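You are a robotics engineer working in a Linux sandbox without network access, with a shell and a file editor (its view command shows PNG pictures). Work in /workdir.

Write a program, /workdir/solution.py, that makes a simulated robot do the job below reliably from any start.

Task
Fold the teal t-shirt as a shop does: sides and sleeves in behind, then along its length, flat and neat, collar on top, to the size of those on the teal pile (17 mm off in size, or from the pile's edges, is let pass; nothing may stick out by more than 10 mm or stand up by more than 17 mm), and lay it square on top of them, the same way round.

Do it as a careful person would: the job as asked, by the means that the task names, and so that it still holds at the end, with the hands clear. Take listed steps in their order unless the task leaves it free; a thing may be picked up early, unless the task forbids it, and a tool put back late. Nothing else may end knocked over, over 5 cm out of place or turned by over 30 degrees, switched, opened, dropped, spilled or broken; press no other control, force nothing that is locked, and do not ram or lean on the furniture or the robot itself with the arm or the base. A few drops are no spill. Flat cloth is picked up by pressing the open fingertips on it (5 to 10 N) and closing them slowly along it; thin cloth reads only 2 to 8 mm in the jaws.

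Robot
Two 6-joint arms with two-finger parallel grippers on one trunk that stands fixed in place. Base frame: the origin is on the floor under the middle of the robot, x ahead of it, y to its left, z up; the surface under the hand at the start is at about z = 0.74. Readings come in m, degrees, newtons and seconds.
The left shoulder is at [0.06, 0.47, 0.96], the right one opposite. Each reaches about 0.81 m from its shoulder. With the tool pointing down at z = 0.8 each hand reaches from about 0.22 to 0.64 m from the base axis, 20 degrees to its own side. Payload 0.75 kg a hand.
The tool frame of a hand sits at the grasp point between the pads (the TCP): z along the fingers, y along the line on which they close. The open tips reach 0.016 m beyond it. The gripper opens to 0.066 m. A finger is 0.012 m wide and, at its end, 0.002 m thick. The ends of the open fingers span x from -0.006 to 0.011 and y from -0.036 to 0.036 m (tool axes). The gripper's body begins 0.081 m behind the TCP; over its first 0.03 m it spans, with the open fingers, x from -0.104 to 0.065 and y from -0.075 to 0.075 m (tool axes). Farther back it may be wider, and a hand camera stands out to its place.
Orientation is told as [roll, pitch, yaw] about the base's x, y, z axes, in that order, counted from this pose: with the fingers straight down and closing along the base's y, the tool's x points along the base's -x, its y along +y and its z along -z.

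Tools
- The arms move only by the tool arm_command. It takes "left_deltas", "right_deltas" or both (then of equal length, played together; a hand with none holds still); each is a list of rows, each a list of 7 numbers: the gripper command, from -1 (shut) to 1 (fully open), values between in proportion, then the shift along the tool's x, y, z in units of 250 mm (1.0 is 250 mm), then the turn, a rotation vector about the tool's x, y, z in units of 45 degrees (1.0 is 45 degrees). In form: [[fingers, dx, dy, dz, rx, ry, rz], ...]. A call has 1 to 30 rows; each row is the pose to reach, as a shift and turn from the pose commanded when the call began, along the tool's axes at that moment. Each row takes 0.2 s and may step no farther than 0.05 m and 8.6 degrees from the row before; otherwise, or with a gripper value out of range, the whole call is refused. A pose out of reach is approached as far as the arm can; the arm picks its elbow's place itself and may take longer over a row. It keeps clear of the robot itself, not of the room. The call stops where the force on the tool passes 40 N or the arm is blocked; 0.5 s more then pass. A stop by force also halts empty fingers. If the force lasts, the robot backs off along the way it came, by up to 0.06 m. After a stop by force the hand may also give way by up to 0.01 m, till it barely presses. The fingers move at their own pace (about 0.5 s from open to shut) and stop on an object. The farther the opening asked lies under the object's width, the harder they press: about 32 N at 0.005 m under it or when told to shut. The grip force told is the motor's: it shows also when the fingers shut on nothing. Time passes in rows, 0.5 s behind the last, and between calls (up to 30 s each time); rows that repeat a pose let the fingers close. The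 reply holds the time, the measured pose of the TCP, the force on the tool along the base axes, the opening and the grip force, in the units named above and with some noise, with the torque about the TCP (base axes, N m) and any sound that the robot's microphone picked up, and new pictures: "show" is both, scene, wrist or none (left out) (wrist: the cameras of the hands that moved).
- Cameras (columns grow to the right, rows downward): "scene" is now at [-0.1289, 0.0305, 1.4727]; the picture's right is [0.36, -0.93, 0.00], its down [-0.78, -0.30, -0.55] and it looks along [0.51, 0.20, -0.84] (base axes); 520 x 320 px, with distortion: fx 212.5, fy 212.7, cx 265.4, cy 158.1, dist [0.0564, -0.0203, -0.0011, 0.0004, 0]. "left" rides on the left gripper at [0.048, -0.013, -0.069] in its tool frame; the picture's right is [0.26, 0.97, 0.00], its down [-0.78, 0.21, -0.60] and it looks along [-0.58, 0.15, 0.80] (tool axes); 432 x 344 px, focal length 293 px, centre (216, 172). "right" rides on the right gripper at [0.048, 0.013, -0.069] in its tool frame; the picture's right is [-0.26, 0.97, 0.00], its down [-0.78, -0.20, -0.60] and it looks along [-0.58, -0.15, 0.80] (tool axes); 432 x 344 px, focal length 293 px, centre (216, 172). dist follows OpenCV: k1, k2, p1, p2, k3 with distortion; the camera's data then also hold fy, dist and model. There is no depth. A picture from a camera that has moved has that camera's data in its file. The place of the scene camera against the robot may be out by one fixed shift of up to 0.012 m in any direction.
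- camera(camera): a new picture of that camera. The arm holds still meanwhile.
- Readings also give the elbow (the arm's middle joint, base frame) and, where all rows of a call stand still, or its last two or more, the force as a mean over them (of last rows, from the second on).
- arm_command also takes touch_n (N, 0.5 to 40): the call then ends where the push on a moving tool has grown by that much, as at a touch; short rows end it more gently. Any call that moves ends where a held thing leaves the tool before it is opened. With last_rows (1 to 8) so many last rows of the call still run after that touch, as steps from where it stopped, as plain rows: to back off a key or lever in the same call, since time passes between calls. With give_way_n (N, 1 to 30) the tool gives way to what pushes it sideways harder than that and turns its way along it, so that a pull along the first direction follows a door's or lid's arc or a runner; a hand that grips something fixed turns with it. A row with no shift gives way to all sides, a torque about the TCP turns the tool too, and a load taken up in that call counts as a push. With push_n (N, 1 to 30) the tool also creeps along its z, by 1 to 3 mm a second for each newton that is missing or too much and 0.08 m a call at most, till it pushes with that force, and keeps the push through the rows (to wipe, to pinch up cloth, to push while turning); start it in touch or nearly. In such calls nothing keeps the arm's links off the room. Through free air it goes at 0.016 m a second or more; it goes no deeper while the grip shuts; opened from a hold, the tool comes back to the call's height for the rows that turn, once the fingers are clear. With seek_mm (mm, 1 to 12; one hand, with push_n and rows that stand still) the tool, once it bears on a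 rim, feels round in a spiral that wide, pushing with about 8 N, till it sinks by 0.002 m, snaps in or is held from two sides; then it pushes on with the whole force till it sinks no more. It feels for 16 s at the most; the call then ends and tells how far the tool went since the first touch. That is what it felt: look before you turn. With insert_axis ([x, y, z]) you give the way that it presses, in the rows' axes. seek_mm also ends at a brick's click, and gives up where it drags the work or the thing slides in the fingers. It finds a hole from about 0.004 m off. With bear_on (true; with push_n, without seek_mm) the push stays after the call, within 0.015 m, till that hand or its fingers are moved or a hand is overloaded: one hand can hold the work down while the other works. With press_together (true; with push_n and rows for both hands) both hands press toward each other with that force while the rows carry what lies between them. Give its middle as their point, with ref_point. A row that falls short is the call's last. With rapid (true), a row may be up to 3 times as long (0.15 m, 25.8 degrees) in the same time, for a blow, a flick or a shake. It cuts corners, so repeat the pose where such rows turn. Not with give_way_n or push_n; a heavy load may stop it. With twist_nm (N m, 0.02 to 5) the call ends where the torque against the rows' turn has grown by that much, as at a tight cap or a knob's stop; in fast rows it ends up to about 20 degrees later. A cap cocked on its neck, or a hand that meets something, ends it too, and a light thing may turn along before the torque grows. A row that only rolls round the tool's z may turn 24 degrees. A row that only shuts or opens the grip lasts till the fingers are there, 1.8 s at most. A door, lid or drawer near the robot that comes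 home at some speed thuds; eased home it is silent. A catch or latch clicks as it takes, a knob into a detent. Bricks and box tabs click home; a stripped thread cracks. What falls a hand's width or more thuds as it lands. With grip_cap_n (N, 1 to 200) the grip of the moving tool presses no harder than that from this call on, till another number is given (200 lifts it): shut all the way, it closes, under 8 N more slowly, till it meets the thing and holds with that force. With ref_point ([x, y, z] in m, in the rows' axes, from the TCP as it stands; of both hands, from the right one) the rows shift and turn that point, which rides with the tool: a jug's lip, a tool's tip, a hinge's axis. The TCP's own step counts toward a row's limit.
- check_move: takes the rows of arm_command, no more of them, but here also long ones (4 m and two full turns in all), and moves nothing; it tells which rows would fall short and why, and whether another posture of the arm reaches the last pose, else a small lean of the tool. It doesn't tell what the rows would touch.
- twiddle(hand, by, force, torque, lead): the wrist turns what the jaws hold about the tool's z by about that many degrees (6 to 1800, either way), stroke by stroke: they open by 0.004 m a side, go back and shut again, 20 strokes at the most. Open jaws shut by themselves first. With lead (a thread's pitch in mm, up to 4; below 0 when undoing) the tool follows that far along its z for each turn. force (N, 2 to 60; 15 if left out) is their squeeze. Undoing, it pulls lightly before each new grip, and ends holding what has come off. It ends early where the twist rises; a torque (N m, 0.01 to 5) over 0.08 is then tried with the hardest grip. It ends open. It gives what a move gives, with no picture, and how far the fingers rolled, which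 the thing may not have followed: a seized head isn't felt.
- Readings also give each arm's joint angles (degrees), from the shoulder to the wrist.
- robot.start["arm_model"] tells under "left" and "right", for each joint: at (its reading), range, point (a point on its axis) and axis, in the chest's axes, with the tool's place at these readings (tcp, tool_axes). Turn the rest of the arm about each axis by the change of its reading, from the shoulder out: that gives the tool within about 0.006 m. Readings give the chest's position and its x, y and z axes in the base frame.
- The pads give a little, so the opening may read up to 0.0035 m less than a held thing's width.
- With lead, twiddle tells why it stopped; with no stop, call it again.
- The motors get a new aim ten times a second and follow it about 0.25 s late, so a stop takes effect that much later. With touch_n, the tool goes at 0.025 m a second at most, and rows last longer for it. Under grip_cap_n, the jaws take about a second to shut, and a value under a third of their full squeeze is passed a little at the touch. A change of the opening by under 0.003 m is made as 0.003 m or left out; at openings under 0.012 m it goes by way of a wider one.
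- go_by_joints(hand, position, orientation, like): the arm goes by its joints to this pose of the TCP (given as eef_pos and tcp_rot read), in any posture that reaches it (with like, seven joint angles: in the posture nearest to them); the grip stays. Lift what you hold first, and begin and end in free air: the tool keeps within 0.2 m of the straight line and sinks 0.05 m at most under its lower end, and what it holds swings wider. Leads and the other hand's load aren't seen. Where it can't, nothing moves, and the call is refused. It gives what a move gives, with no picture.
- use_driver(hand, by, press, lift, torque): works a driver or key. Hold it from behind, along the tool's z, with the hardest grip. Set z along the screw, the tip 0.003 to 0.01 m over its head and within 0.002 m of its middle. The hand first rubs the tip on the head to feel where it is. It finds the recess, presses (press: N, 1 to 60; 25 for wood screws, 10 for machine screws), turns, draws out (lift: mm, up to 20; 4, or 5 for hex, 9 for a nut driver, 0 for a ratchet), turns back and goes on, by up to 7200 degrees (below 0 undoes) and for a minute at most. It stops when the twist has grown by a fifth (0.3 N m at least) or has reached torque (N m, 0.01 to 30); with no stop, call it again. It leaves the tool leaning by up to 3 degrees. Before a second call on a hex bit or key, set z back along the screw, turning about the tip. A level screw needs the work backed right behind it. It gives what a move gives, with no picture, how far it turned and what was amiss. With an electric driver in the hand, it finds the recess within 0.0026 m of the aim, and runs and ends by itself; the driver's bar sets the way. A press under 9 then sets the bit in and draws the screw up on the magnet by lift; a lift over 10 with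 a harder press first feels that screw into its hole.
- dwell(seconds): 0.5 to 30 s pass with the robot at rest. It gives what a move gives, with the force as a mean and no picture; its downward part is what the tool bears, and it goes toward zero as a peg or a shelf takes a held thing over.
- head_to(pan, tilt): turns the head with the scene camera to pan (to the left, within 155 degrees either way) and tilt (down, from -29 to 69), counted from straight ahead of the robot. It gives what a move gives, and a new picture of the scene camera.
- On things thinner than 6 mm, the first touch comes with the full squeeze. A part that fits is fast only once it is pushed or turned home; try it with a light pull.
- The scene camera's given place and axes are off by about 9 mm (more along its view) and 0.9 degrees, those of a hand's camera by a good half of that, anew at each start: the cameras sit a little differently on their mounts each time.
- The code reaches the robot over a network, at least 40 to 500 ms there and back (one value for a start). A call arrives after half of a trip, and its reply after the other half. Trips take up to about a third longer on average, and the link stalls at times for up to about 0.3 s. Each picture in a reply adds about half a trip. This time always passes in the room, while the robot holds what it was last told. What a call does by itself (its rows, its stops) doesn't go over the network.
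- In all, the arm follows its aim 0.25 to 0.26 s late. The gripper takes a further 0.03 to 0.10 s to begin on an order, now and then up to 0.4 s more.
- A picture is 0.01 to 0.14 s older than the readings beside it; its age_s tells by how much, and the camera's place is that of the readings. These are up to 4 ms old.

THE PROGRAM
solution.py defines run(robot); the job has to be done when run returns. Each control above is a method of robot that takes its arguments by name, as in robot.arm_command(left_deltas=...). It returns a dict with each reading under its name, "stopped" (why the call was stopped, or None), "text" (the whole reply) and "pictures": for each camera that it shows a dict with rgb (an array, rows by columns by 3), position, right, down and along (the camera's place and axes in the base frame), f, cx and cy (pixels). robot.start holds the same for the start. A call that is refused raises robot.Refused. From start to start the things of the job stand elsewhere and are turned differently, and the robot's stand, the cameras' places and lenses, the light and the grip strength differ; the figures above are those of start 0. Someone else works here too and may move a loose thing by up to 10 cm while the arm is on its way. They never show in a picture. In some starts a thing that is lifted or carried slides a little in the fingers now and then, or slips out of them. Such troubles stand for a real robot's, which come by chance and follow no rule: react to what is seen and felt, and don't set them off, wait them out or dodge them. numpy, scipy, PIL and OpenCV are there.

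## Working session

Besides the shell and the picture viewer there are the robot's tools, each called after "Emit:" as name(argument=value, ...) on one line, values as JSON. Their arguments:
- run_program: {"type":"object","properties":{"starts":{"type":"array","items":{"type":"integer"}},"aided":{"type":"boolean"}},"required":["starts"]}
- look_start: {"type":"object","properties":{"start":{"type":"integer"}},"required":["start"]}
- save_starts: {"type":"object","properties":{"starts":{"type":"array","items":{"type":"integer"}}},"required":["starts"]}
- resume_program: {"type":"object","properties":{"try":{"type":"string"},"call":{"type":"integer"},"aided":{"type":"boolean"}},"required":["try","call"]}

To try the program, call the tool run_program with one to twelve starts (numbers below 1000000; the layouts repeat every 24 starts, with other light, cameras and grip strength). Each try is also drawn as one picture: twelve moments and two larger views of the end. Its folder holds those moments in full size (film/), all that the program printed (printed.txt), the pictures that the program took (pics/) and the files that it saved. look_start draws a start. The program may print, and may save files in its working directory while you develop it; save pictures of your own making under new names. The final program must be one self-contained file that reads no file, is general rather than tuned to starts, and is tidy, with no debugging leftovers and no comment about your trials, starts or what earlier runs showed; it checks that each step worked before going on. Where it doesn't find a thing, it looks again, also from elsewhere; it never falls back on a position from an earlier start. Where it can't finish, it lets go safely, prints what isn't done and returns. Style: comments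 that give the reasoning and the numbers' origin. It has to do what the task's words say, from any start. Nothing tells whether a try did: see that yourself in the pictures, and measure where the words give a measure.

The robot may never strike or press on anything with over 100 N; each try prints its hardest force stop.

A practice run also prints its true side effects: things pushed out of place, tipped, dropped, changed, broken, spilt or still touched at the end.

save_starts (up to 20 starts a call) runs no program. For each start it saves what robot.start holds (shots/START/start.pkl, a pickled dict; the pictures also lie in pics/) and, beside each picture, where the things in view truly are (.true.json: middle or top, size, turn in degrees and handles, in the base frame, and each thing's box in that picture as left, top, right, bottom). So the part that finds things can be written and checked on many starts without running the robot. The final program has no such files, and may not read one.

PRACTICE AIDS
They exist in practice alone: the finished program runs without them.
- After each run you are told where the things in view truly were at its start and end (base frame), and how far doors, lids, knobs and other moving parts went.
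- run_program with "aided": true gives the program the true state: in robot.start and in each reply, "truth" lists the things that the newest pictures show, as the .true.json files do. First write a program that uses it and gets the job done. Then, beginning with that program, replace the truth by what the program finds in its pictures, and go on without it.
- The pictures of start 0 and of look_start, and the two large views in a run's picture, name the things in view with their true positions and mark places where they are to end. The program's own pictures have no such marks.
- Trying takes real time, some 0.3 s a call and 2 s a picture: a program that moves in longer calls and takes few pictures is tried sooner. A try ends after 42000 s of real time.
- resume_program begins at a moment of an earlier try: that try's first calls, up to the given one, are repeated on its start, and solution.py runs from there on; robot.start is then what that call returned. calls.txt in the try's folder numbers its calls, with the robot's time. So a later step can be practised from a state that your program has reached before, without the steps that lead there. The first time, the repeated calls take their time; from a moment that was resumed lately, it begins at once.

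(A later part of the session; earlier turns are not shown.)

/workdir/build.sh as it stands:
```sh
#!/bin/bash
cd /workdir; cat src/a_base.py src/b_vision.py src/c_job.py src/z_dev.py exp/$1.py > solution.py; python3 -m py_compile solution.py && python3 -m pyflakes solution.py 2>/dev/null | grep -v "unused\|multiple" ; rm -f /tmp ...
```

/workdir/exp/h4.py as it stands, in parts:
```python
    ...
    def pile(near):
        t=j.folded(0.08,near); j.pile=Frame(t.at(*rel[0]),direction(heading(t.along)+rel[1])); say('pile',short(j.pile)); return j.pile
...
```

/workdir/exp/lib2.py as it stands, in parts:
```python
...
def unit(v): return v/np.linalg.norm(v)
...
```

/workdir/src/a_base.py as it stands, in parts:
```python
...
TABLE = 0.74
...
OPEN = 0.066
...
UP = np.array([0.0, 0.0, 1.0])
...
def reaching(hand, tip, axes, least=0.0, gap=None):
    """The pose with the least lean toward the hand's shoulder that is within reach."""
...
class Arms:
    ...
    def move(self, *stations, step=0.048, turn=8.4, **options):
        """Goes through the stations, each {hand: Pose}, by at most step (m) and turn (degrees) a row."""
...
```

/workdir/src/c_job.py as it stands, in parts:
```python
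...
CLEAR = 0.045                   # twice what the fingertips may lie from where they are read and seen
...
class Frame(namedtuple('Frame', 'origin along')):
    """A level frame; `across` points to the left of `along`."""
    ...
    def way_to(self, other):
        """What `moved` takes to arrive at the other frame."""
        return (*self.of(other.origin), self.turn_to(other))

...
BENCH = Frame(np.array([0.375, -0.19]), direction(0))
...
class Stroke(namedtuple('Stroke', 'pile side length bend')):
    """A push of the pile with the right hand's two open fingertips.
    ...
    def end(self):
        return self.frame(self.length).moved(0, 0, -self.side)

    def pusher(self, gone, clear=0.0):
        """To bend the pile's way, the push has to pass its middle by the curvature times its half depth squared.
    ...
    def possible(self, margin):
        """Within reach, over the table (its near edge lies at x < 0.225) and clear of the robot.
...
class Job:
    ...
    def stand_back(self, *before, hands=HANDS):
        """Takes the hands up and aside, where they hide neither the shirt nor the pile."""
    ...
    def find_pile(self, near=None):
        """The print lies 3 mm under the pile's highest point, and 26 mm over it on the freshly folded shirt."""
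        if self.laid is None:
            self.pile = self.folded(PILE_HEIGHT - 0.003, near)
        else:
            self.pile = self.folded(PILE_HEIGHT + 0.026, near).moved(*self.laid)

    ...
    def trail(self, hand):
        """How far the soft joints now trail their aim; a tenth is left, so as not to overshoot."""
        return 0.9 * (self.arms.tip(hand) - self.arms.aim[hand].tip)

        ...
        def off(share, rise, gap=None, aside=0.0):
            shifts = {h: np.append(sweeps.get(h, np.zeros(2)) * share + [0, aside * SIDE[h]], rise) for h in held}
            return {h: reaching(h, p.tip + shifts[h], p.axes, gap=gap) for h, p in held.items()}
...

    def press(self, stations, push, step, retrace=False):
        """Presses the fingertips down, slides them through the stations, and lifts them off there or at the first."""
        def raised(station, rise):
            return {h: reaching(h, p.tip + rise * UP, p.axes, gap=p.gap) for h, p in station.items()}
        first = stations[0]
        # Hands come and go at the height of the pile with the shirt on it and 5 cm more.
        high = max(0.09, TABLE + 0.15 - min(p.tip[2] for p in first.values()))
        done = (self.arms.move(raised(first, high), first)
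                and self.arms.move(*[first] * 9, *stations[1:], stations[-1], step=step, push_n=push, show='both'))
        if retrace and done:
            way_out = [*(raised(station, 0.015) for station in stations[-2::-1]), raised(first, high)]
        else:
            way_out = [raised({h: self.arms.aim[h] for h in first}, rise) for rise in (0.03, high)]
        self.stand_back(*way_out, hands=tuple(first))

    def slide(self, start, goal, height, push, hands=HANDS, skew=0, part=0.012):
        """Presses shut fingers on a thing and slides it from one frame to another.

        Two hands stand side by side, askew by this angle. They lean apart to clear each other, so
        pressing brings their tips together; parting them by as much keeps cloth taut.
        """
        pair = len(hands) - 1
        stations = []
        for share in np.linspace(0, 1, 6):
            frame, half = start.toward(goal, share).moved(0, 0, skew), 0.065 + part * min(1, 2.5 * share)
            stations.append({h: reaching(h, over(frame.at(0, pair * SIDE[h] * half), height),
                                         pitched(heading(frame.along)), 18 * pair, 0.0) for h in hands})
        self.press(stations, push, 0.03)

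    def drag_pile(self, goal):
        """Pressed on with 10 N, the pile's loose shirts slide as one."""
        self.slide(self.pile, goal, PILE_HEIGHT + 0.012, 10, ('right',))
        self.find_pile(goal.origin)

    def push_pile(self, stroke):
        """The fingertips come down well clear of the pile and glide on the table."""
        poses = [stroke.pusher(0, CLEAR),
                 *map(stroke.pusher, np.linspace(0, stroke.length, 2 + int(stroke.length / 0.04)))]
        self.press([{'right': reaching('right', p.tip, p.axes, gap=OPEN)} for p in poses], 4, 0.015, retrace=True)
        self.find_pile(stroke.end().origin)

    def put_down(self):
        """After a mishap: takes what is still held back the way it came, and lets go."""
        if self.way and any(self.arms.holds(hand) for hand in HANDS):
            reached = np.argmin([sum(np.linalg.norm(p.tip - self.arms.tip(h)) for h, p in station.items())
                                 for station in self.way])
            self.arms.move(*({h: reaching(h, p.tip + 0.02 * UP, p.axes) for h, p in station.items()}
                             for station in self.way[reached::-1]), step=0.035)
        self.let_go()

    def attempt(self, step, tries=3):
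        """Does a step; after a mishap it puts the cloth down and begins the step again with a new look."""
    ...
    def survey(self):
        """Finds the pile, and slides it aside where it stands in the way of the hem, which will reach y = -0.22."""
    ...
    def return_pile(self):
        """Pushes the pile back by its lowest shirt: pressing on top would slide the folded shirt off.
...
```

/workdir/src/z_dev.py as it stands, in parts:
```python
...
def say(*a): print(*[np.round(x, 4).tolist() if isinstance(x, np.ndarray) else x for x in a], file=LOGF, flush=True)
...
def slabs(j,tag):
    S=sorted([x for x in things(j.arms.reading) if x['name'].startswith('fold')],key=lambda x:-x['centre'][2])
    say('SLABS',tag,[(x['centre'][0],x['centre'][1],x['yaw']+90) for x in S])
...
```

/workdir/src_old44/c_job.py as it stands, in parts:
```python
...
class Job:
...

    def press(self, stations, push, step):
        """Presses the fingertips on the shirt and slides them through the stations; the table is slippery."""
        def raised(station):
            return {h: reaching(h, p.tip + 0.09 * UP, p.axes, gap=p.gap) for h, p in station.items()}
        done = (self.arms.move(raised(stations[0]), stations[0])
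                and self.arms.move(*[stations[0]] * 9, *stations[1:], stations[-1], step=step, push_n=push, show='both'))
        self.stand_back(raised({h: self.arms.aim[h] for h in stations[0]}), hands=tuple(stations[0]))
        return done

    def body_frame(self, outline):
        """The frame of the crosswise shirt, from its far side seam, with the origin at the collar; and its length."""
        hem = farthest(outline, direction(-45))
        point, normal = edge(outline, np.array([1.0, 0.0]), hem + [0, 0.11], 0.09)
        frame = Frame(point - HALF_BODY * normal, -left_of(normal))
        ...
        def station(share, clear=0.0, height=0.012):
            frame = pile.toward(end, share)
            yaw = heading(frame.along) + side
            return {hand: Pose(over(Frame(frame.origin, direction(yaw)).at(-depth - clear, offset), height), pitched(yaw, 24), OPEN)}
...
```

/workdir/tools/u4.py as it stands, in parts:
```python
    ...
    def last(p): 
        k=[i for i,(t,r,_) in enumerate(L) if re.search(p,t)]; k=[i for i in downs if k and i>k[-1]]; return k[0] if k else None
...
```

View /workdir/runs/089_start268/film.png

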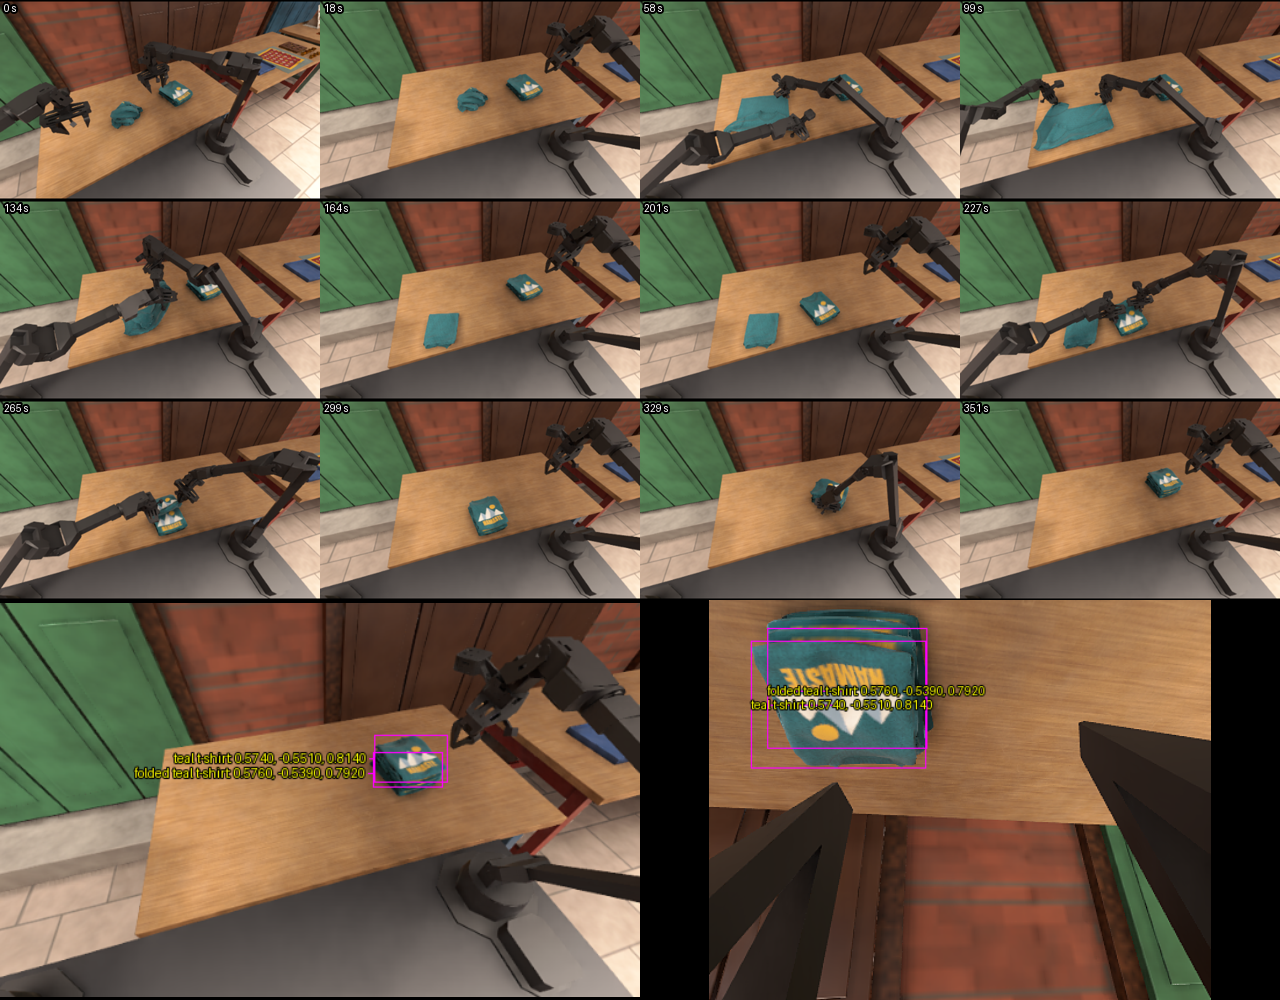

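```bash
cd /workdir && python3 - <<'EOF'
p='src/c_job.py'; s=open(p).read()
old=s[s.index("    def push_pile(self, stroke):"):s.index("    def put_down(self):")]
new='''    def push_pile(self, stroke):
        """The fingertips come down well clear of the pile and skim the table: on it, they would dig in."""
        def at(gone, clear=0.0, rise=0.0):
            tip, axes, _ = stroke.pusher(gone, clear)
            return {'right': reaching('right', tip + rise * UP, axes, gap=OPEN)}
        way = [(0, CLEAR), (0, 0.7 * CLEAR), (0, 0.35 * CLEAR),
               *((gone, 0) for gone in np.linspace(0, stroke.length, 2 + int(stroke.length / 0.04)))]
        passed = 1
        # In short legs, each of which takes out what the hand was too high or too low at the end of the last.
        moving = self.arms.move(at(0, CLEAR, 0.14), at(0, CLEAR, 0.003))
        while moving and passed < len(way):
            moving = self.arms.move(at(*way[passed], -self.trail('right')[2]), step=0.015)
            passed += 1
        self.stand_back(*(at(*place, 0.012) for place in way[passed - 2::-1]), at(0, CLEAR, 0.14), hands=('right',))
        self.find_pile(stroke.end().origin)

'''
s=s.replace(old,new)
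open(p,'w').write(s)
EOF
cat > exp/v1.py <<'EOF'
def job(robot):
    j=Job(robot); say('variant 0')
    j.survey()
    for _ in range(5):
        way=BENCH.origin-j.pile.origin
        if np.linalg.norm(way)<0.03: break
        j.drag_pile(Frame(j.pile.origin+unit(way)*min(np.linalg.norm(way)+0.01,0.16),j.pile.along))
    slabs(j,'bench')
    def push(s):
        if s.possible(0): j.push_pile(s); say('PUSH',s.side,round(s.length,3),'miss',np.round(np.array(s.end().way_to(j.pile))*(1000,1000,1))); slabs(j,'pushed')
    push(Stroke(j.pile,-90,0.2,0))
    push(Stroke(j.pile,0,0.05,0))
    j.return_pile()
    push(Stroke(j.pile,0,0.05,0))
EOF
./build.sh v1
```

```text
(no output)
```

Emit:
run_program(starts=[279,268,257,255,249,283], aided=true)

```text
start 279: the program ran to its end; ended at 241 s after 98 calls; force stops 1, the hardest at 42 N; side effects: none; picture: runs/090_start279/film.png
truly, at the start (base frame, m): teal t-shirt middle [0.474, -0.141, 0.768], its own corners (two of the hem, then the upper outer ends) [[0.409, -0.131, 0.742], [0.448, -0.214, 0.742], [0.481, -0.237, 0.741], [0.42, -0.064, 0.741]], the middle of its top edge [0.575, -0.15, 0.742], 21% lying open; folded teal t-shirt middle [0.579, -0.627, 0.792], turned -112.0 degrees; folded teal t-shirt middle [0.578, -0.634, 0.771], turned -111.0 degrees; folded teal t-shirt middle [0.585, -0.629, 0.75], turned -114.0 degrees
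truly, at the end (base frame, m): teal t-shirt middle [0.406, -0.194, 0.756], its own corners (two of the hem, then the upper outer ends) [[0.418, -0.097, 0.742], [0.35, -0.145, 0.741], [0.28, -0.354, 0.75], [0.497, -0.063, 0.741]], the middle of its top edge [0.482, -0.306, 0.742], 36% lying open

start 268: the program ran to its end; ended at 171 s after 83 calls; force stops 2, the hardest at 44 N; side effects: tee pile was pushed out of place; picture: runs/090_start268/film.png
truly, at the start (base frame, m): teal t-shirt middle [0.535, -0.14, 0.768], its own corners (two of the hem, then the upper outer ends) [[0.474, -0.116, 0.742], [0.494, -0.206, 0.742], [0.521, -0.236, 0.741], [0.499, -0.054, 0.741]], the middle of its top edge [0.632, -0.17, 0.742], 20% lying open; folded teal t-shirt middle [0.541, -0.53, 0.792], turned -78.0 degrees; folded teal t-shirt middle [0.547, -0.531, 0.771], turned -77.0 degrees; folded teal t-shirt middle [0.551, -0.524, 0.75], turned -79.0 degrees
truly, at the end (base frame, m): teal t-shirt middle [0.521, -0.088, 0.765], its own corners (two of the hem, then the upper outer ends) [[0.498, -0.026, 0.742], [0.446, -0.087, 0.741], [0.452, -0.1, 0.749], [0.551, -0.008, 0.741]], the middle of its top edge [0.571, -0.211, 0.746], 21% lying open

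start 257: the program ran to its end; ended at 109 s after 54 calls; force stops 0; side effects: none; picture: runs/090_start257/film.png
truly, at the start (base frame, m): teal t-shirt middle [0.455, -0.091, 0.768], its own corners (two of the hem, then the upper outer ends) [[0.392, -0.074, 0.742], [0.422, -0.161, 0.742], [0.452, -0.188, 0.741], [0.41, -0.009, 0.741]], the middle of its top edge [0.555, -0.11, 0.742], 20% lying open
truly, at the end (base frame, m): teal t-shirt middle [0.455, -0.059, 0.76], its own corners (two of the hem, then the upper outer ends) [[0.392, -0.031, 0.742], [0.388, -0.115, 0.742], [0.436, -0.165, 0.748], [0.429, 0.034, 0.741]], the middle of its top edge [0.58, -0.121, 0.743], 26% lying open; folded teal t-shirt middle [0.544, -0.553, 0.792], turned -85.0 degrees; folded teal t-shirt middle [0.549, -0.554, 0.771], turned -83.0 degrees

start 255: the program ran to its end; ended at 244 s after 108 calls; force stops 2, the hardest at 41 N; side effects: none; picture: runs/090_start255/film.png
truly, at the start (base frame, m): teal t-shirt middle [0.474, -0.141, 0.768], its own corners (two of the hem, then the upper outer ends) [[0.409, -0.131, 0.742], [0.448, -0.214, 0.742], [0.481, -0.237, 0.741], [0.42, -0.064, 0.741]], the middle of its top edge [0.575, -0.15, 0.742], 21% lying open
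truly, at the end (base frame, m): teal t-shirt middle [0.451, -0.104, 0.758], its own corners (two of the hem, then the upper outer ends) [[0.407, -0.053, 0.742], [0.378, -0.13, 0.743], [0.372, -0.199, 0.741], [0.463, -0.011, 0.741]], the middle of its top edge [0.526, -0.224, 0.743], 25% lying open
TROUBLE the pile is not back in its place

start 249: the program ran to its end; ended at 160 s after 75 calls; force stops 2, the hardest at 42 N; side effects: none; picture: runs/090_start249/film.png
truly, at the start (base frame, m): teal t-shirt middle [0.358, -0.017, 0.768], its own corners (two of the hem, then the upper outer ends) [[0.307, 0.025, 0.742], [0.298, -0.067, 0.742], [0.315, -0.104, 0.741], [0.351, 0.076, 0.741]], the middle of its top edge [0.441, -0.076, 0.742], 21% lying open
truly, at the end (base frame, m): teal t-shirt middle [0.294, -0.154, 0.76], its own corners (two of the hem, then the upper outer ends) [[0.235, -0.109, 0.742], [0.23, -0.202, 0.742], [0.259, -0.271, 0.741], [0.301, -0.02, 0.741]], the middle of its top edge [0.387, -0.197, 0.744], 24% lying open

start 283: the program ran to its end; ended at 204 s after 95 calls; force stops 1, the hardest at 42 N; side effects: none; picture: runs/090_start283/film.png
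truly, at the start (base frame, m): teal t-shirt middle [0.407, 0.089, 0.768], its own corners (two of the hem, then the upper outer ends) [[0.342, 0.094, 0.742], [0.388, 0.014, 0.742], [0.423, -0.006, 0.741], [0.348, 0.161, 0.741]], the middle of its top edge [0.509, 0.089, 0.742], 20% lying open; folded teal t-shirt middle [0.428, -0.391, 0.792], turned -73.0 degrees; folded teal t-shirt middle [0.434, -0.396, 0.771], turned -72.0 degrees
truly, at the end (base frame, m): teal t-shirt middle [0.407, 0.089, 0.768], its own corners (two of the hem, then the upper outer ends) [[0.342, 0.094, 0.742], [0.388, 0.014, 0.742], [0.423, -0.006, 0.741], [0.348, 0.161, 0.741]], the middle of its top edge [0.509, 0.089, 0.742], 20% lying open; folded teal t-shirt middle [0.491, -0.385, 0.792], turned -77.0 degrees; folded teal t-shirt middle [0.494, -0.384, 0.771], turned -76.0 degrees; folded teal t-shirt middle [0.485, -0.388, 0.75], turned -66.0 degrees
```

```bash
cd /workdir && cat > tools/c1.py <<'EOF'
import glob,re,sys,ast
for run in sys.argv[1:]:
  for d in sorted(glob.glob(f'/workdir/runs/{run}_start*')):
    try: L=open(d+'/log.txt').read().split('\n')
    except: continue
    out=[];new=True
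    print(d[-12:])
    for i,l in enumerate(L):
        m=re.match(r'\[(\d+)\] \S*push_pile(\.\S+|!)? right',l)
        if m:
            n=re.match(r'\s+right tip (\[.*?\]) (\[.*?\]) err (\[.*?\]) F (\[.*?\])',L[i+1])
            tip,rot,err,F=[ast.literal_eval(x) for x in n.groups()]
            if m.group(2) and 'stand_back' in m.group(2):
                if out: print('   ',' '.join(out))
                out=[]; continue
            if not out: out.append(f'[{m.group(1)}] ({tip[0]:.2f},{tip[1]:.2f}) yaw {rot[2]:.0f} p{-rot[1]:.0f}:')
            out.append(f'{1000*(tip[2]-0.74):.0f}{m.group(2) or ""}/{err[2]}'+(f'({F[2]:.0f}N)' if F[2]>3 else '')+("STOP" if "stopped" in l else ""))
        elif l.startswith(('PUSH','SLABS p','SLABS h','MISHAP')) or 'stopped' in l: print('      ',l[:150])
EOF
python3 tools/c1.py 090
```

```text
090_start249
    [18] (0.43,-0.05) yaw -118 p8: 17/4(12N) 17/9(14N) 17/15(16N) 16/19(18N) 16/21(24N) 15/23(31N) 15/24(33N) 18/29(6N)STOP
       PUSH -90 0.2 miss [24.0, 93.0, 22.0]
       SLABS pushed [(0.345, -0.292, -6.0), (0.351, -0.3, -4.0), (0.357, -0.295, -7.0)]
    [28] (0.35,-0.15) yaw -96 p26: 19/5(11N) 18/11(16N) 17/16(18N) 17/20(26N) 16/23(33N) 20/30(4N)STOP
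    [36] (0.36,-0.21) yaw -88 p26: 15/1 12/2(10N) 8/-2(6N) 8/-5 9/-7 10/-7 9/-8 11/-7 10/-7 11/-7 10/-7
    [49] (0.26,-0.71) yaw 75 p27: 6/-8 5/-13 10/-13 11/-11 12/-9 12/-8 10/-8 11/-7
    [59] (0.30,-0.36) yaw -56 p18: 14/0 11/0 10/-1 10/-2 9/-5 9/-6 14/-3 8/-5 10/-5
       SLABS home [(0.546, -0.591, -37.0)]
    [69] (0.42,-0.49) yaw -38 p18: 13/-1 7/-4 10/-5 9/-6 8/-8 11/-7
       PUSH 0 0.05 miss [-4.0, -5.0, -4.0]
       SLABS pushed []
090_start255
    [21] (0.42,-0.05) yaw -114 p10: 17/3(8N) 15/7(12N) 16/11(13N) 17/16(16N) 18/21(21N) 17/25(26N) 16/28(31N) 21/35(3N)STOP
       PUSH -90 0.2 miss [-15.0, 81.0, -9.0]
       SLABS pushed [(0.315, -0.294, -33.0), (0.313, -0.3, -31.0), (0.321, -0.298, -33.0)]
    [31] (0.36,-0.16) yaw -121 p26: 16/2 6/-3(6N) 7/-7 8/-10 12/-7 13/-5 9/-6 11/-5
    [41] (0.28,-0.28) yaw -95 p25: 15/2 8/-1 7/-5 10/-6 12/-5 10/-5 11/-5
    [50] (0.27,-0.36) yaw -91 p26: 18/4 10/3 7/-1 12/0 11/0 11/0
    [58] (0.27,-0.40) yaw -90 p26: 18/4 10/3 8/0 11/0 11/0
    [64] (0.27,-0.43) yaw -88 p26: 18/4 10/2 8/-1 11/-1 12/1 12/2
    [71] (0.27,-0.47) yaw -86 p26: 19/5 10/3 9/0 10/-1 11/-1 11/-1
    [78] (0.32,-0.52) yaw -83 p26: 18/4 10/2 9/0 9/-2 13/0 11/0 11/0
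    [87] (0.25,-0.88) yaw 74 p26: 15/2 -0/-10 8/-11 11/-11 14/-7 15/-2(4N) 15/1(6N) 15/5(10N) 15/9(15N) 15/12(25N) 16/16STOP
    [100] (0.29,-0.53) yaw -46 p19: 17/3 8/0 11/0 11/1 10/0 11/0 11/-1 11/-1
       MISHAP return_pile the pile is not back in its place
090_start257
    [18] (0.35,-0.04) yaw -84 p23: 11/-3 10/-4 8/-7(5N) 8/-9(5N) 9/-10(3N) 9/-11 10/-11 10/-11 10/-11 10/-11
       PUSH -90 0.2 miss [14.0, 12.0, -5.0]
       SLABS pushed [(0.407, -0.369, 1.0), (0.415, -0.374, 3.0), (0.419, -0.369, 1.0)]
    [30] (0.38,-0.22) yaw -88 p26: 10/-4 5/-9(3N) 6/-14 10/-13 11/-12 10/-12 11/-11 11/-10 9/-11 10/-11
    [42] (0.29,-0.55) yaw 25 p18: 11/-3 8/-5 10/-6 10/-6 9/-8
       SLABS home [(0.497, -0.56, 9.0), (0.502, -0.561, 12.0), (0.501, -0.554, 13.0)]
    [48] (0.34,-0.58) yaw 10 p18: 10/-4 7/-8 10/-9 10/-8 9/-10 9/-10
       PUSH 0 0.05 miss [-2.0, 1.0, -4.0]
       SLABS pushed [(0.544, -0.553, 5.0), (0.549, -0.554, 7.0)]
090_start268
    [18] (0.32,-0.05) yaw -73 p26: 10/-4 2/-12 4/-18 10/-17 12/-14 15/-9 16/-3(7N) 16/3(12N) 17/8(19N) 17/13(27N)
       PUSH -90 0.2 miss [30.0, 41.0, 9.0]
       SLABS pushed [(0.43, -0.327, 23.0), (0.435, -0.333, 23.0), (0.437, -0.323, 22.0)]
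    [30] (0.29,-0.39) yaw 25 p18: 29/15 10/-1 9/-3 10/-4 11/-4 10/-4
       PUSH 0 0.05 miss [3.0, 8.0, 9.0]
       SLABS pushed [(0.474, -0.298, 33.0), (0.477, -0.304, 33.0), (0.472, -0.3, 31.0)]
    [40] (0.43,-0.18) yaw -56 p26: 11/-3 7/-6 3/-13 7/-16 18/-7 18/1(11N) 18/8(17N) 19/15(20N)
    [49] (0.48,-0.25) yaw -74 p26: 18/4(14N) 18/10(24N) 18/16(28N) 18/21(36N) 20/28STOP
    [55] (0.49,-0.26) yaw -74 p26: 20/6 19/13(16N) 19/19(23N) 19/25(31N) 21/33(3N)STOP
    [61] (0.52,-0.26) yaw -74 p26: 17/3(3N) 17/9(15N) 17/15(19N) 18/21(21N) 19/27(24N) 19/32(28N)
    [68] (0.51,-0.31) yaw -86 p25: 19/5 14/8(10N) 14/10(12N) 14/13(15N) 15/16(15N) 16/19(20N) 16/23(24N)
       SLABS home [(0.566, -0.537, 18.0)]
    [77] (0.44,-0.60) yaw 19 p19: 15/1 7/-3 11/-2 9/-4 12/-2 11/-2
       PUSH 0 0.05 miss [20.0, 8.0, 1.0]
       SLABS pushed []
090_start279
    [18] (0.42,-0.08) yaw -112 p14: 17/3(8N) 17/9(13N) 17/14(16N) 17/19(20N) 17/24(26N) 17/27(32N) 16/29(37N) 21/36(4N)STOP
       PUSH -90 0.2 miss [-9.0, 90.0, -6.0]
       SLABS pushed [(0.335, -0.319, -27.0), (0.335, -0.324, -26.0), (0.343, -0.321, -28.0)]
    [28] (0.37,-0.17) yaw -116 p25: 16/2 7/-3(5N) 7/-6 8/-9 11/-8 11/-6 13/-4 10/-5 11/-5 11/-4 11/-3
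    [41] (0.26,-0.40) yaw -86 p26: 13/-1 10/-2 9/-4 11/-3 12/-2
    [47] (0.29,-0.40) yaw -84 p26: 20/6 10/4 8/0 11/1 11/1 11/1 11/1 11/0 11/0 13/2 11/2
    [60] (0.27,-0.91) yaw 87 p26: 16/2 4/-6(4N) 4/-12 9/-13 14/-9 14/-5 13/-3(4N) 13/-1
    [69] (0.27,-0.76) yaw 51 p26: 17/3 10/2 7/-2 10/-3 11/-2 12/-1 13/2 14/4(6N)
    [78] (0.29,-0.52) yaw -46 p18: 17/3 10/1 12/2 11/2 9/0 11/0(6N)
    [85] (0.37,-0.50) yaw -19 p18: 20/6 8/2 11/2 10/1 10/-1 9/-3
       SLABS home []
    [92] (0.42,-0.55) yaw -28 p18: 16/2 10/0 10/0 11/-1 8/-4 11/-4
       PUSH 0 0.05 miss [-13.0, -5.0, -4.0]
       SLABS pushed []
090_start283
    [15] (0.32,-0.05) yaw -71 p26: 11/-3 3/-10 3/-17 10/-16 12/-13 14/-9 15/-5(7N) 14/-1(12N) 12/0(12N) 2/-8
       PUSH -90 0.2 miss [7.0, 3.0, 2.0]
       SLABS pushed [(0.439, -0.367, 19.0), (0.445, -0.373, 20.0), (0.447, -0.366, 19.0)]
    [27] (0.29,-0.42) yaw 21 p18: 29/15 10/-1 11/-1 10/-2 11/-2 10/-2
       PUSH 0 0.05 miss [-4.0, 4.0, 4.0]
       SLABS pushed [(0.48, -0.347, 24.0), (0.485, -0.357, 25.0), (0.482, -0.353, 23.0)]
    [37] (0.52,-0.49) yaw 114 p26: 9/-5 5/-10(3N) 6/-15 9/-16 11/-14 10/-13 12/-11
    [45] (0.46,-0.12) yaw -74 p25: 7/-7 7/-11 3/-18 6/-21 21/-9 21/2(10N)
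    [53] (0.49,-0.15) yaw -89 p23: 20/6(13N) 19/14(17N) 19/21(21N) 19/26(22N) 18/31(32N) 20/37STOP
    [60] (0.44,-0.17) yaw -94 p25: 22/9 12/9(10N) 12/9(8N) 12/9(9N) 12/9(10N) 12/9(10N) 12/10(11N)
    [69] (0.42,-0.29) yaw -88 p25: 20/6 13/7(11N) 12/7(10N) 11/7(10N) 11/7(9N) 11/7(10N) 12/7(13N)
    [78] (0.53,-0.69) yaw 108 p24: 13/-1 7/-5 4/-11 5/-16 11/-14 13/-11 14/-6 15/-1(4N) 16/4(10N)
       SLABS home [(0.433, -0.405, 19.0), (0.436, -0.409, 21.0), (0.428, -0.408, 32.0)]
    [89] (0.29,-0.46) yaw 21 p20: 17/3 10/2 10/1 11/1 10/0 12/1
       PUSH 0 0.05 miss [12.0, -0.0, -6.0]
       SLABS pushed [(0.491, -0.385, 13.0), (0.494, -0.384, 14.0), (0.485, -0.388, 24.0)]
```

```bash
cd /workdir && python3 - <<'EOF'
p='src/c_job.py'; s=open(p).read()
s=s.replace('''        # In short legs, each of which takes out what the hand was too high or too low at the end of the last.
        moving = self.arms.move(at(0, CLEAR, 0.14), at(0, CLEAR, 0.003))
        while moving and passed < len(way):
            moving = self.arms.move(at(*way[passed], -self.trail('right')[2]), step=0.015)
''','''        # In short legs, each aimed higher by as much as the soft arm sagged in the last one.
        moving = self.arms.move(at(0, CLEAR, 0.14), at(0, CLEAR, 0.003))
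        while moving and passed < len(way):
            moving = self.arms.move(at(*way[passed], max(0.0, -self.trail('right')[2])), step=0.015)
''')
old=s[s.index("    def press(self, stations"):s.index("    def slide(self")]
new='''    def press(self, stations, push, step):
        """Presses the fingertips down, slides them through the stations and lifts them off."""
        def raised(station, rise):
            return {h: reaching(h, p.tip + rise * UP, p.axes, gap=p.gap) for h, p in station.items()}
        first = stations[0]
        # Hands come and go at the height of the pile with the shirt on it and 5 cm more.
        high = max(0.09, TABLE + 0.15 - min(p.tip[2] for p in first.values()))
        if self.arms.move(raised(first, high), first):
            self.arms.move(*[first] * 9, *stations[1:], stations[-1], step=step, push_n=push, show='both')
        last = {h: self.arms.aim[h] for h in first}
        self.stand_back(raised(last, 0.03), raised(last, high), hands=tuple(first))

'''
s=s.replace(old,new)
open(p,'w').write(s)
EOF
cat > exp/v1.py <<'EOF'
def job(robot):
    j=Job(robot); say('variant 0')
    j.survey()
    for _ in range(5):
        way=np.array([0.4,-0.45])-j.pile.origin
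        if np.linalg.norm(way)<0.03: break
        j.drag_pile(Frame(j.pile.origin+unit(way)*min(np.linalg.norm(way)+0.01,0.16),j.pile.along))
    slabs(j,'bench')
    def push(s):
        if s.possible(0): j.push_pile(s); say('PUSH',s.side,round(s.length,3),'miss',np.round(np.array(s.end().way_to(j.pile))*(1000,1000,1))); slabs(j,'pushed')
    push(Stroke(j.pile,-90,0.15,0))
    push(Stroke(j.pile,90,0.1,-150))
    push(Stroke(j.pile,0,0.05,0))
    j.return_pile()
    push(Stroke(j.pile,0,0.03,0))
EOF
./build.sh v1; grep -h "turn_onto_pile\|from_above" runs/089_start271/log.txt | cut -c1-120; head -3 runs/089_start271/calls.txt | cut -c1-200
```

```text
[90] lay_on_pile.from_above.look_down right t=284.1 real=3373  
[91] lay_on_pile.from_above.look_down right t=285.3 real=3373  
[92] lay_on_pile.from_above.look_down right t=286.3 real=3375  
[93] lay_on_pile.from_above.stand_back right t=291.5 real=3378  
[94] lay_on_pile.from_above.stand_back right t=292.5 real=3380  
[95] lay_on_pile.attempt.turn_onto_pile.pinch both t=297.4 real=3384  
[96] lay_on_pile.attempt.turn_onto_pile.pinch both t=299.0 real=3392  
[97] lay_on_pile.attempt.turn_onto_pile.pinch both t=300.0 real=3427  
[98] lay_on_pile.attempt.turn_onto_pile.pinch! both t=308.2 real=3794  
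[99] lay_on_pile.attempt.turn_onto_pile.carry both t=313.5 real=3992  
[100] lay_on_pile.attempt.turn_onto_pile.carry both t=315.6 real=4074  
[101] lay_on_pile.attempt.turn_onto_pile.let_go.stand_back both t=325.8 real=4298  
[114] lay_on_pile.from_above.look_down right t=358.8 real=4663  
[115] lay_on_pile.from_above.look_down right t=360.1 real=4664  
[116] lay_on_pile.from_above.look_down right t=361.2 real=4665  
[117] lay_on_pile.from_above.stand_back right t=366.3 real=4669  
[118] lay_on_pile.from_above.stand_back right t=367.4 real=4670  
1 2.5 s arm_command
2 4.1 s head_to
3 7.1 s arm_command
```

Emit:
run_program(starts=[279,257,255,249,283,270], aided=true)

```text
start 279: the program ran to its end; ended at 186 s after 76 calls; force stops 0; side effects: none; picture: runs/091_start279/film.png
truly, at the start (base frame, m): teal t-shirt middle [0.474, -0.141, 0.768], its own corners (two of the hem, then the upper outer ends) [[0.409, -0.131, 0.742], [0.448, -0.214, 0.742], [0.481, -0.237, 0.741], [0.42, -0.064, 0.741]], the middle of its top edge [0.575, -0.15, 0.742], 21% lying open; folded teal t-shirt middle [0.579, -0.627, 0.792], turned -112.0 degrees; folded teal t-shirt middle [0.578, -0.634, 0.771], turned -111.0 degrees; folded teal t-shirt middle [0.585, -0.629, 0.75], turned -114.0 degrees
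truly, at the end (base frame, m): teal t-shirt middle [0.474, -0.141, 0.768], its own corners (two of the hem, then the upper outer ends) [[0.409, -0.131, 0.742], [0.448, -0.214, 0.742], [0.481, -0.237, 0.741], [0.42, -0.064, 0.741]], the middle of its top edge [0.575, -0.15, 0.742], 21% lying open

start 257: the program ran to its end; ended at 72 s after 35 calls; force stops 0; side effects: tee pile was pushed out of place; tee pile was pushed out of place; tee pile was pushed out of place; picture: runs/091_start257/film.png
truly, at the start (base frame, m): teal t-shirt middle [0.455, -0.091, 0.768], its own corners (two of the hem, then the upper outer ends) [[0.392, -0.074, 0.742], [0.422, -0.161, 0.742], [0.452, -0.188, 0.741], [0.41, -0.009, 0.741]], the middle of its top edge [0.555, -0.11, 0.742], 20% lying open
truly, at the end (base frame, m): teal t-shirt middle [0.455, -0.091, 0.768], its own corners (two of the hem, then the upper outer ends) [[0.392, -0.074, 0.742], [0.422, -0.161, 0.742], [0.452, -0.188, 0.741], [0.41, -0.009, 0.741]], the middle of its top edge [0.555, -0.11, 0.742], 20% lying open; folded teal t-shirt middle [0.312, -0.593, 0.785], turned -125.0 degrees; folded teal t-shirt middle [0.366, -0.553, 0.762], turned -107.0 degrees; folded teal t-shirt middle [0.433, -0.511, 0.75], turned -102.0 degrees
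TROUBLE the pile is not back in its place

start 255: the program ran to its end; ended at 223 s after 100 calls; force stops 0; side effects: none; picture: runs/091_start255/film.png
truly, at the start (base frame, m): teal t-shirt middle [0.474, -0.141, 0.768], its own corners (two of the hem, then the upper outer ends) [[0.409, -0.131, 0.742], [0.448, -0.214, 0.742], [0.481, -0.237, 0.741], [0.42, -0.064, 0.741]], the middle of its top edge [0.575, -0.15, 0.742], 21% lying open
truly, at the end (base frame, m): teal t-shirt middle [0.474, -0.141, 0.768], its own corners (two of the hem, then the upper outer ends) [[0.409, -0.131, 0.742], [0.448, -0.214, 0.742], [0.481, -0.237, 0.741], [0.42, -0.064, 0.741]], the middle of its top edge [0.575, -0.15, 0.742], 21% lying open

start 249: the program ran to its end; ended at 149 s after 74 calls; force stops 0; side effects: none; picture: runs/091_start249/film.png
truly, at the start (base frame, m): teal t-shirt middle [0.358, -0.017, 0.768], its own corners (two of the hem, then the upper outer ends) [[0.307, 0.025, 0.742], [0.298, -0.067, 0.742], [0.315, -0.104, 0.741], [0.351, 0.076, 0.741]], the middle of its top edge [0.441, -0.076, 0.742], 21% lying open
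truly, at the end (base frame, m): teal t-shirt middle [0.358, -0.017, 0.768], its own corners (two of the hem, then the upper outer ends) [[0.307, 0.025, 0.742], [0.298, -0.067, 0.742], [0.315, -0.104, 0.741], [0.351, 0.076, 0.741]], the middle of its top edge [0.441, -0.076, 0.742], 21% lying open; folded teal t-shirt middle [0.548, -0.588, 0.792], turned -116.0 degrees

start 283: the program ran to its end; ended at 122 s after 56 calls; force stops 0; side effects: none; picture: runs/091_start283/film.png
truly, at the start (base frame, m): teal t-shirt middle [0.407, 0.089, 0.768], its own corners (two of the hem, then the upper outer ends) [[0.342, 0.094, 0.742], [0.388, 0.014, 0.742], [0.423, -0.006, 0.741], [0.348, 0.161, 0.741]], the middle of its top edge [0.509, 0.089, 0.742], 20% lying open; folded teal t-shirt middle [0.428, -0.391, 0.792], turned -73.0 degrees; folded teal t-shirt middle [0.434, -0.396, 0.771], turned -72.0 degrees
truly, at the end (base frame, m): teal t-shirt middle [0.407, 0.089, 0.768], its own corners (two of the hem, then the upper outer ends) [[0.342, 0.094, 0.742], [0.388, 0.014, 0.742], [0.423, -0.006, 0.741], [0.348, 0.161, 0.741]], the middle of its top edge [0.509, 0.089, 0.742], 20% lying open; folded teal t-shirt middle [0.445, -0.388, 0.792], turned -64.0 degrees; folded teal t-shirt middle [0.449, -0.397, 0.771], turned -63.0 degrees; folded teal t-shirt middle [0.447, -0.397, 0.75], turned -63.0 degrees

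start 270: the program ran to its end; ended at 126 s after 56 calls; force stops 0; side effects: none; picture: runs/091_start270/film.png
truly, at the start (base frame, m): teal t-shirt middle [0.457, 0.142, 0.768], its own corners (two of the hem, then the upper outer ends) [[0.392, 0.152, 0.742], [0.431, 0.069, 0.742], [0.465, 0.046, 0.741], [0.403, 0.218, 0.741]], the middle of its top edge [0.558, 0.134, 0.742], 21% lying open; folded teal t-shirt middle [0.473, -0.405, 0.792], turned -57.0 degrees
truly, at the end (base frame, m): teal t-shirt middle [0.457, 0.142, 0.768], its own corners (two of the hem, then the upper outer ends) [[0.392, 0.152, 0.742], [0.431, 0.069, 0.742], [0.465, 0.046, 0.741], [0.403, 0.218, 0.741]], the middle of its top edge [0.558, 0.134, 0.742], 21% lying open; folded teal t-shirt middle [0.486, -0.408, 0.792], turned -68.0 degrees; folded teal t-shirt middle [0.491, -0.413, 0.771], turned -67.0 degrees; folded teal t-shirt middle [0.489, -0.412, 0.75], turned -66.0 degrees
```

```bash
cd /workdir && python3 tools/c1.py 091
```

```text
091_start249
    [15] (0.45,-0.32) yaw -118 p26: 10/-4 6/-9 6/-13 9/-14 9/-14 12/-12 11/-10 11/-9
       PUSH -90 0.15 miss [3.0, 2.0, -3.0]
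       SLABS pushed [(0.329, -0.576, -32.0), (0.326, -0.58, -31.0), (0.334, -0.578, -32.0)]
    [25] (0.25,-0.69) yaw 58 p26: 16/2 12/1 7/-4 7/-7 11/-7 9/-8 11/-7 10/-7 11/-7 11/-6
    [36] (0.46,-0.24) yaw -109 p27: 6/-8 6/-12 6/-15 8/-17 10/-16 12/-14 9/-14 13/-11 9/-12 11/-11 11/-9
    [49] (0.25,-0.70) yaw 64 p26: 12/-2 7/-6 9/-7 11/-7 12/-5 10/-6 10/-6 10/-6
    [59] (0.31,-0.39) yaw -66 p17: 14/0 10/-1 9/-3 9/-5 8/-7 9/-8 12/-7 9/-8
       SLABS home [(0.534, -0.578, -25.0)]
    [69] (0.38,-0.51) yaw -25 p17: 8/-6 9/-7 11/-7 10/-7 8/-9
       PUSH 0 0.03 miss [-12.0, -2.0, -1.0]
       SLABS pushed [(0.548, -0.588, -26.0)]
091_start255
    [15] (0.44,-0.31) yaw -112 p26: 9/-5 8/-7(5N) 8/-9 9/-10(4N) 9/-11 10/-12 11/-11 11/-10
       PUSH -90 0.15 miss [-2.0, 6.0, -5.0]
       SLABS pushed [(0.342, -0.586, -28.0), (0.341, -0.591, -27.0), (0.348, -0.588, -29.0)]
    [25] (0.25,-0.69) yaw 62 p26: 11/-3 6/-8 9/-9 10/-9 11/-7 12/-6 12/-4(5N) 12/-3(6N)
    [34] (0.31,-0.38) yaw -54 p17: 13/-1 9/-2 9/-4 10/-5 10/-6 10/-6 9/-8 9/-9 8/-11
    [44] (0.51,-0.72) yaw 56 p26: 2/-12 0/-22 4/-27 8/-27 20/-15 19/-5(11N) 23/7(20N)
    [52] (0.62,-0.45) yaw -119 p21: 11/-3(16N) 11/-3(12N) 11/-3(9N) 10/-4(8N) 8/-6(8N) 9/-7(10N)
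    [60] (0.62,-0.45) yaw -120 p20: 12/-2(17N) 11/-2(10N) 11/-2(10N) 10/-3(10N) 9/-4(9N)
    [67] (0.62,-0.45) yaw -119 p20: 11/-3(16N) 11/-3(12N) 11/-3(7N) 10/-4(10N) 9/-5(9N)
    [74] (0.62,-0.45) yaw -119 p20: 11/-3(15N) 11/-3(9N) 11/-3(8N) 10/-4(6N) 10/-5(9N)
    [81] (0.62,-0.45) yaw -119 p20: 11/-3(17N) 11/-3(12N) 11/-2(8N) 9/-4(10N) 9/-5(9N)
    [88] (0.62,-0.45) yaw -119 p20: 11/-3(14N) 11/-2(11N) 11/-2(10N) 9/-3(9N) 9/-5(10N)
       SLABS home []
    [95] (0.42,-0.51) yaw -26 p17: 11/-3 6/-8 10/-8 9/-9 8/-11
       PUSH 0 0.03 miss [-17.0, -2.0, 1.0]
       SLABS pushed []
091_start257
    [12] (0.38,-0.31) yaw -83 p25: 9/-5 5/-11 8/-13 10/-13 10/-12 9/-13 10/-13 10/-12
       PUSH -90 0.15 miss [3.0, 10.0, -2.0]
       SLABS pushed [(0.423, -0.588, 4.0), (0.429, -0.591, 5.0), (0.434, -0.586, 4.0)]
    [22] (0.41,-0.72) yaw 94 p27: 7/-7(3N) 6/-11(4N) 7/-14 7/-16 8/-17 11/-15 10/-14
       PUSH 90 0.1 miss [2.0, 2.0, -0.0]
       SLABS pushed [(0.431, -0.488, -11.0), (0.433, -0.503, -10.0), (0.437, -0.501, -10.0)]
    [30] (0.25,-0.45) yaw -120 p13: 105/-3 67/30(8N)
       PUSH 0 0.05 miss [-164.0, -142.0, -47.0]
       SLABS pushed [(0.312, -0.593, -35.0), (0.366, -0.553, -17.0), (0.433, -0.511, -12.0)]
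       MISHAP return_pile the pile is not back in its place
091_start270
    [12] (0.31,-0.34) yaw -57 p25: 11/-3 8/-6 8/-8 9/-10 8/-11 9/-13 12/-10 11/-9
       PUSH -90 0.15 miss [1.0, 20.0, -3.0]
       SLABS pushed [(0.471, -0.562, 30.0), (0.477, -0.57, 31.0), (0.479, -0.563, 29.0)]
    [21] (0.50,-0.70) yaw 119 p24: 8/-6(15N) 9/-7(8N) 9/-9(8N) 8/-10(8N) 8/-12(4N) 7/-15 8/-16
       PUSH 90 0.1 miss [12.0, -8.0, -8.0]
       SLABS pushed [(0.446, -0.472, 8.0), (0.453, -0.472, 9.0), (0.456, -0.469, 9.0)]
    [29] (0.28,-0.50) yaw 8 p16: 19/5 14/3 14/3 12/1 11/0 10/-1
       PUSH 0 0.05 miss [-22.0, -1.0, -6.0]
       SLABS pushed [(0.475, -0.47, 3.0), (0.48, -0.473, 4.0), (0.48, -0.469, 5.0)]
    [36] (0.48,-0.61) yaw 90 p26: 11/-3 6/-8(5N) 6/-12 8/-14 9/-15 9/-15 9/-15
    [44] (0.39,-0.26) yaw -78 p26: 13/-1 9/-3(6N) 9/-5 9/-6 9/-8 11/-7
       SLABS home [(0.478, -0.41, 23.0), (0.483, -0.417, 24.0), (0.481, -0.416, 25.0)]
    [51] (0.32,-0.48) yaw 23 p16: 18/4 12/2 12/1 11/0 9/-2
       PUSH 0 0.03 miss [-22.0, -0.0, -2.0]
       SLABS pushed [(0.486, -0.408, 22.0), (0.491, -0.413, 23.0), (0.489, -0.412, 24.0)]
091_start279
    [15] (0.44,-0.31) yaw -112 p27: 8/-6(9N) 8/-8(6N) 9/-10 9/-11 9/-12 10/-11 11/-10 9/-11
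       PUSH -90 0.15 miss [-1.0, 7.0, -5.0]
       SLABS pushed [(0.344, -0.584, -28.0), (0.344, -0.589, -27.0), (0.351, -0.586, -28.0)]
    [25] (0.25,-0.69) yaw 62 p26: 14/0 8/-3 5/-8 9/-9 12/-7 12/-5(3N) 12/-4(6N) 10/-4
    [34] (0.32,-0.38) yaw -53 p17: 13/-1 9/-4 8/-6 10/-7 10/-7 12/-6 10/-6 7/-10 10/-10
    [44] (0.61,-0.44) yaw -128 p19: 9/-5(16N) 10/-6(8N) 8/-8(4N) 8/-11(6N) 10/-11(5N) 10/-11(4N) 9/-11(3N)
    [53] (0.58,-0.52) yaw -98 p26: 10/-4(12N) 10/-5(13N) 10/-6(13N) 9/-7(13N) 10/-7(9N) 10/-7(9N) 11/-7(9N)
    [62] (0.47,-0.86) yaw 67 p23: 5/-9 5/-15 8/-16 10/-16 10/-15 9/-15(6N) 9/-16(6N) 9/-16(6N)
       SLABS home []
    [71] (0.41,-0.57) yaw -18 p17: 10/-4 6/-9 9/-10 10/-10 9/-11
       PUSH 0 0.03 miss [-21.0, -2.0, -3.0]
       SLABS pushed []
091_start283
    [12] (0.35,-0.33) yaw -73 p26: 9/-5 4/-12 9/-12 11/-11 10/-11 10/-11 10/-11 10/-11
       PUSH -90 0.15 miss [7.0, -16.0, -2.0]
       SLABS pushed [(0.449, -0.594, 15.0), (0.456, -0.597, 16.0), (0.459, -0.59, 15.0)]
    [22] (0.46,-0.76) yaw 104 p27: 5/-9 5/-15 5/-19 8/-21 11/-19 11/-17 11/-15
       PUSH 90 0.1 miss [-1.0, -10.0, 3.0]
       SLABS pushed [(0.436, -0.507, 3.0), (0.443, -0.51, 4.0), (0.447, -0.508, 4.0)]
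    [30] (0.27,-0.54) yaw 3 p16: 14/0 8/-3 11/-3 10/-4 9/-5 10/-6
       PUSH 0 0.05 miss [-10.0, 3.0, 3.0]
       SLABS pushed [(0.475, -0.501, 5.0), (0.48, -0.503, 6.0), (0.478, -0.502, 6.0)]
    [37] (0.54,-0.65) yaw 95 p26: 6/-8(7N) 5/-13(5N) 6/-17(4N) 6/-20 13/-16 11/-15
    [44] (0.50,-0.60) yaw 123 p27: 6/-8 5/-14 5/-19 7/-21 12/-18 12/-15
       SLABS home [(0.428, -0.395, 23.0), (0.432, -0.405, 25.0), (0.43, -0.404, 25.0)]
    [51] (0.28,-0.48) yaw 24 p17: 13/-1 9/-3 10/-4 10/-5 9/-7
       PUSH 0 0.03 miss [-11.0, 0.0, 3.0]
       SLABS pushed [(0.445, -0.388, 26.0), (0.449, -0.397, 27.0), (0.447, -0.397, 27.0)]
```

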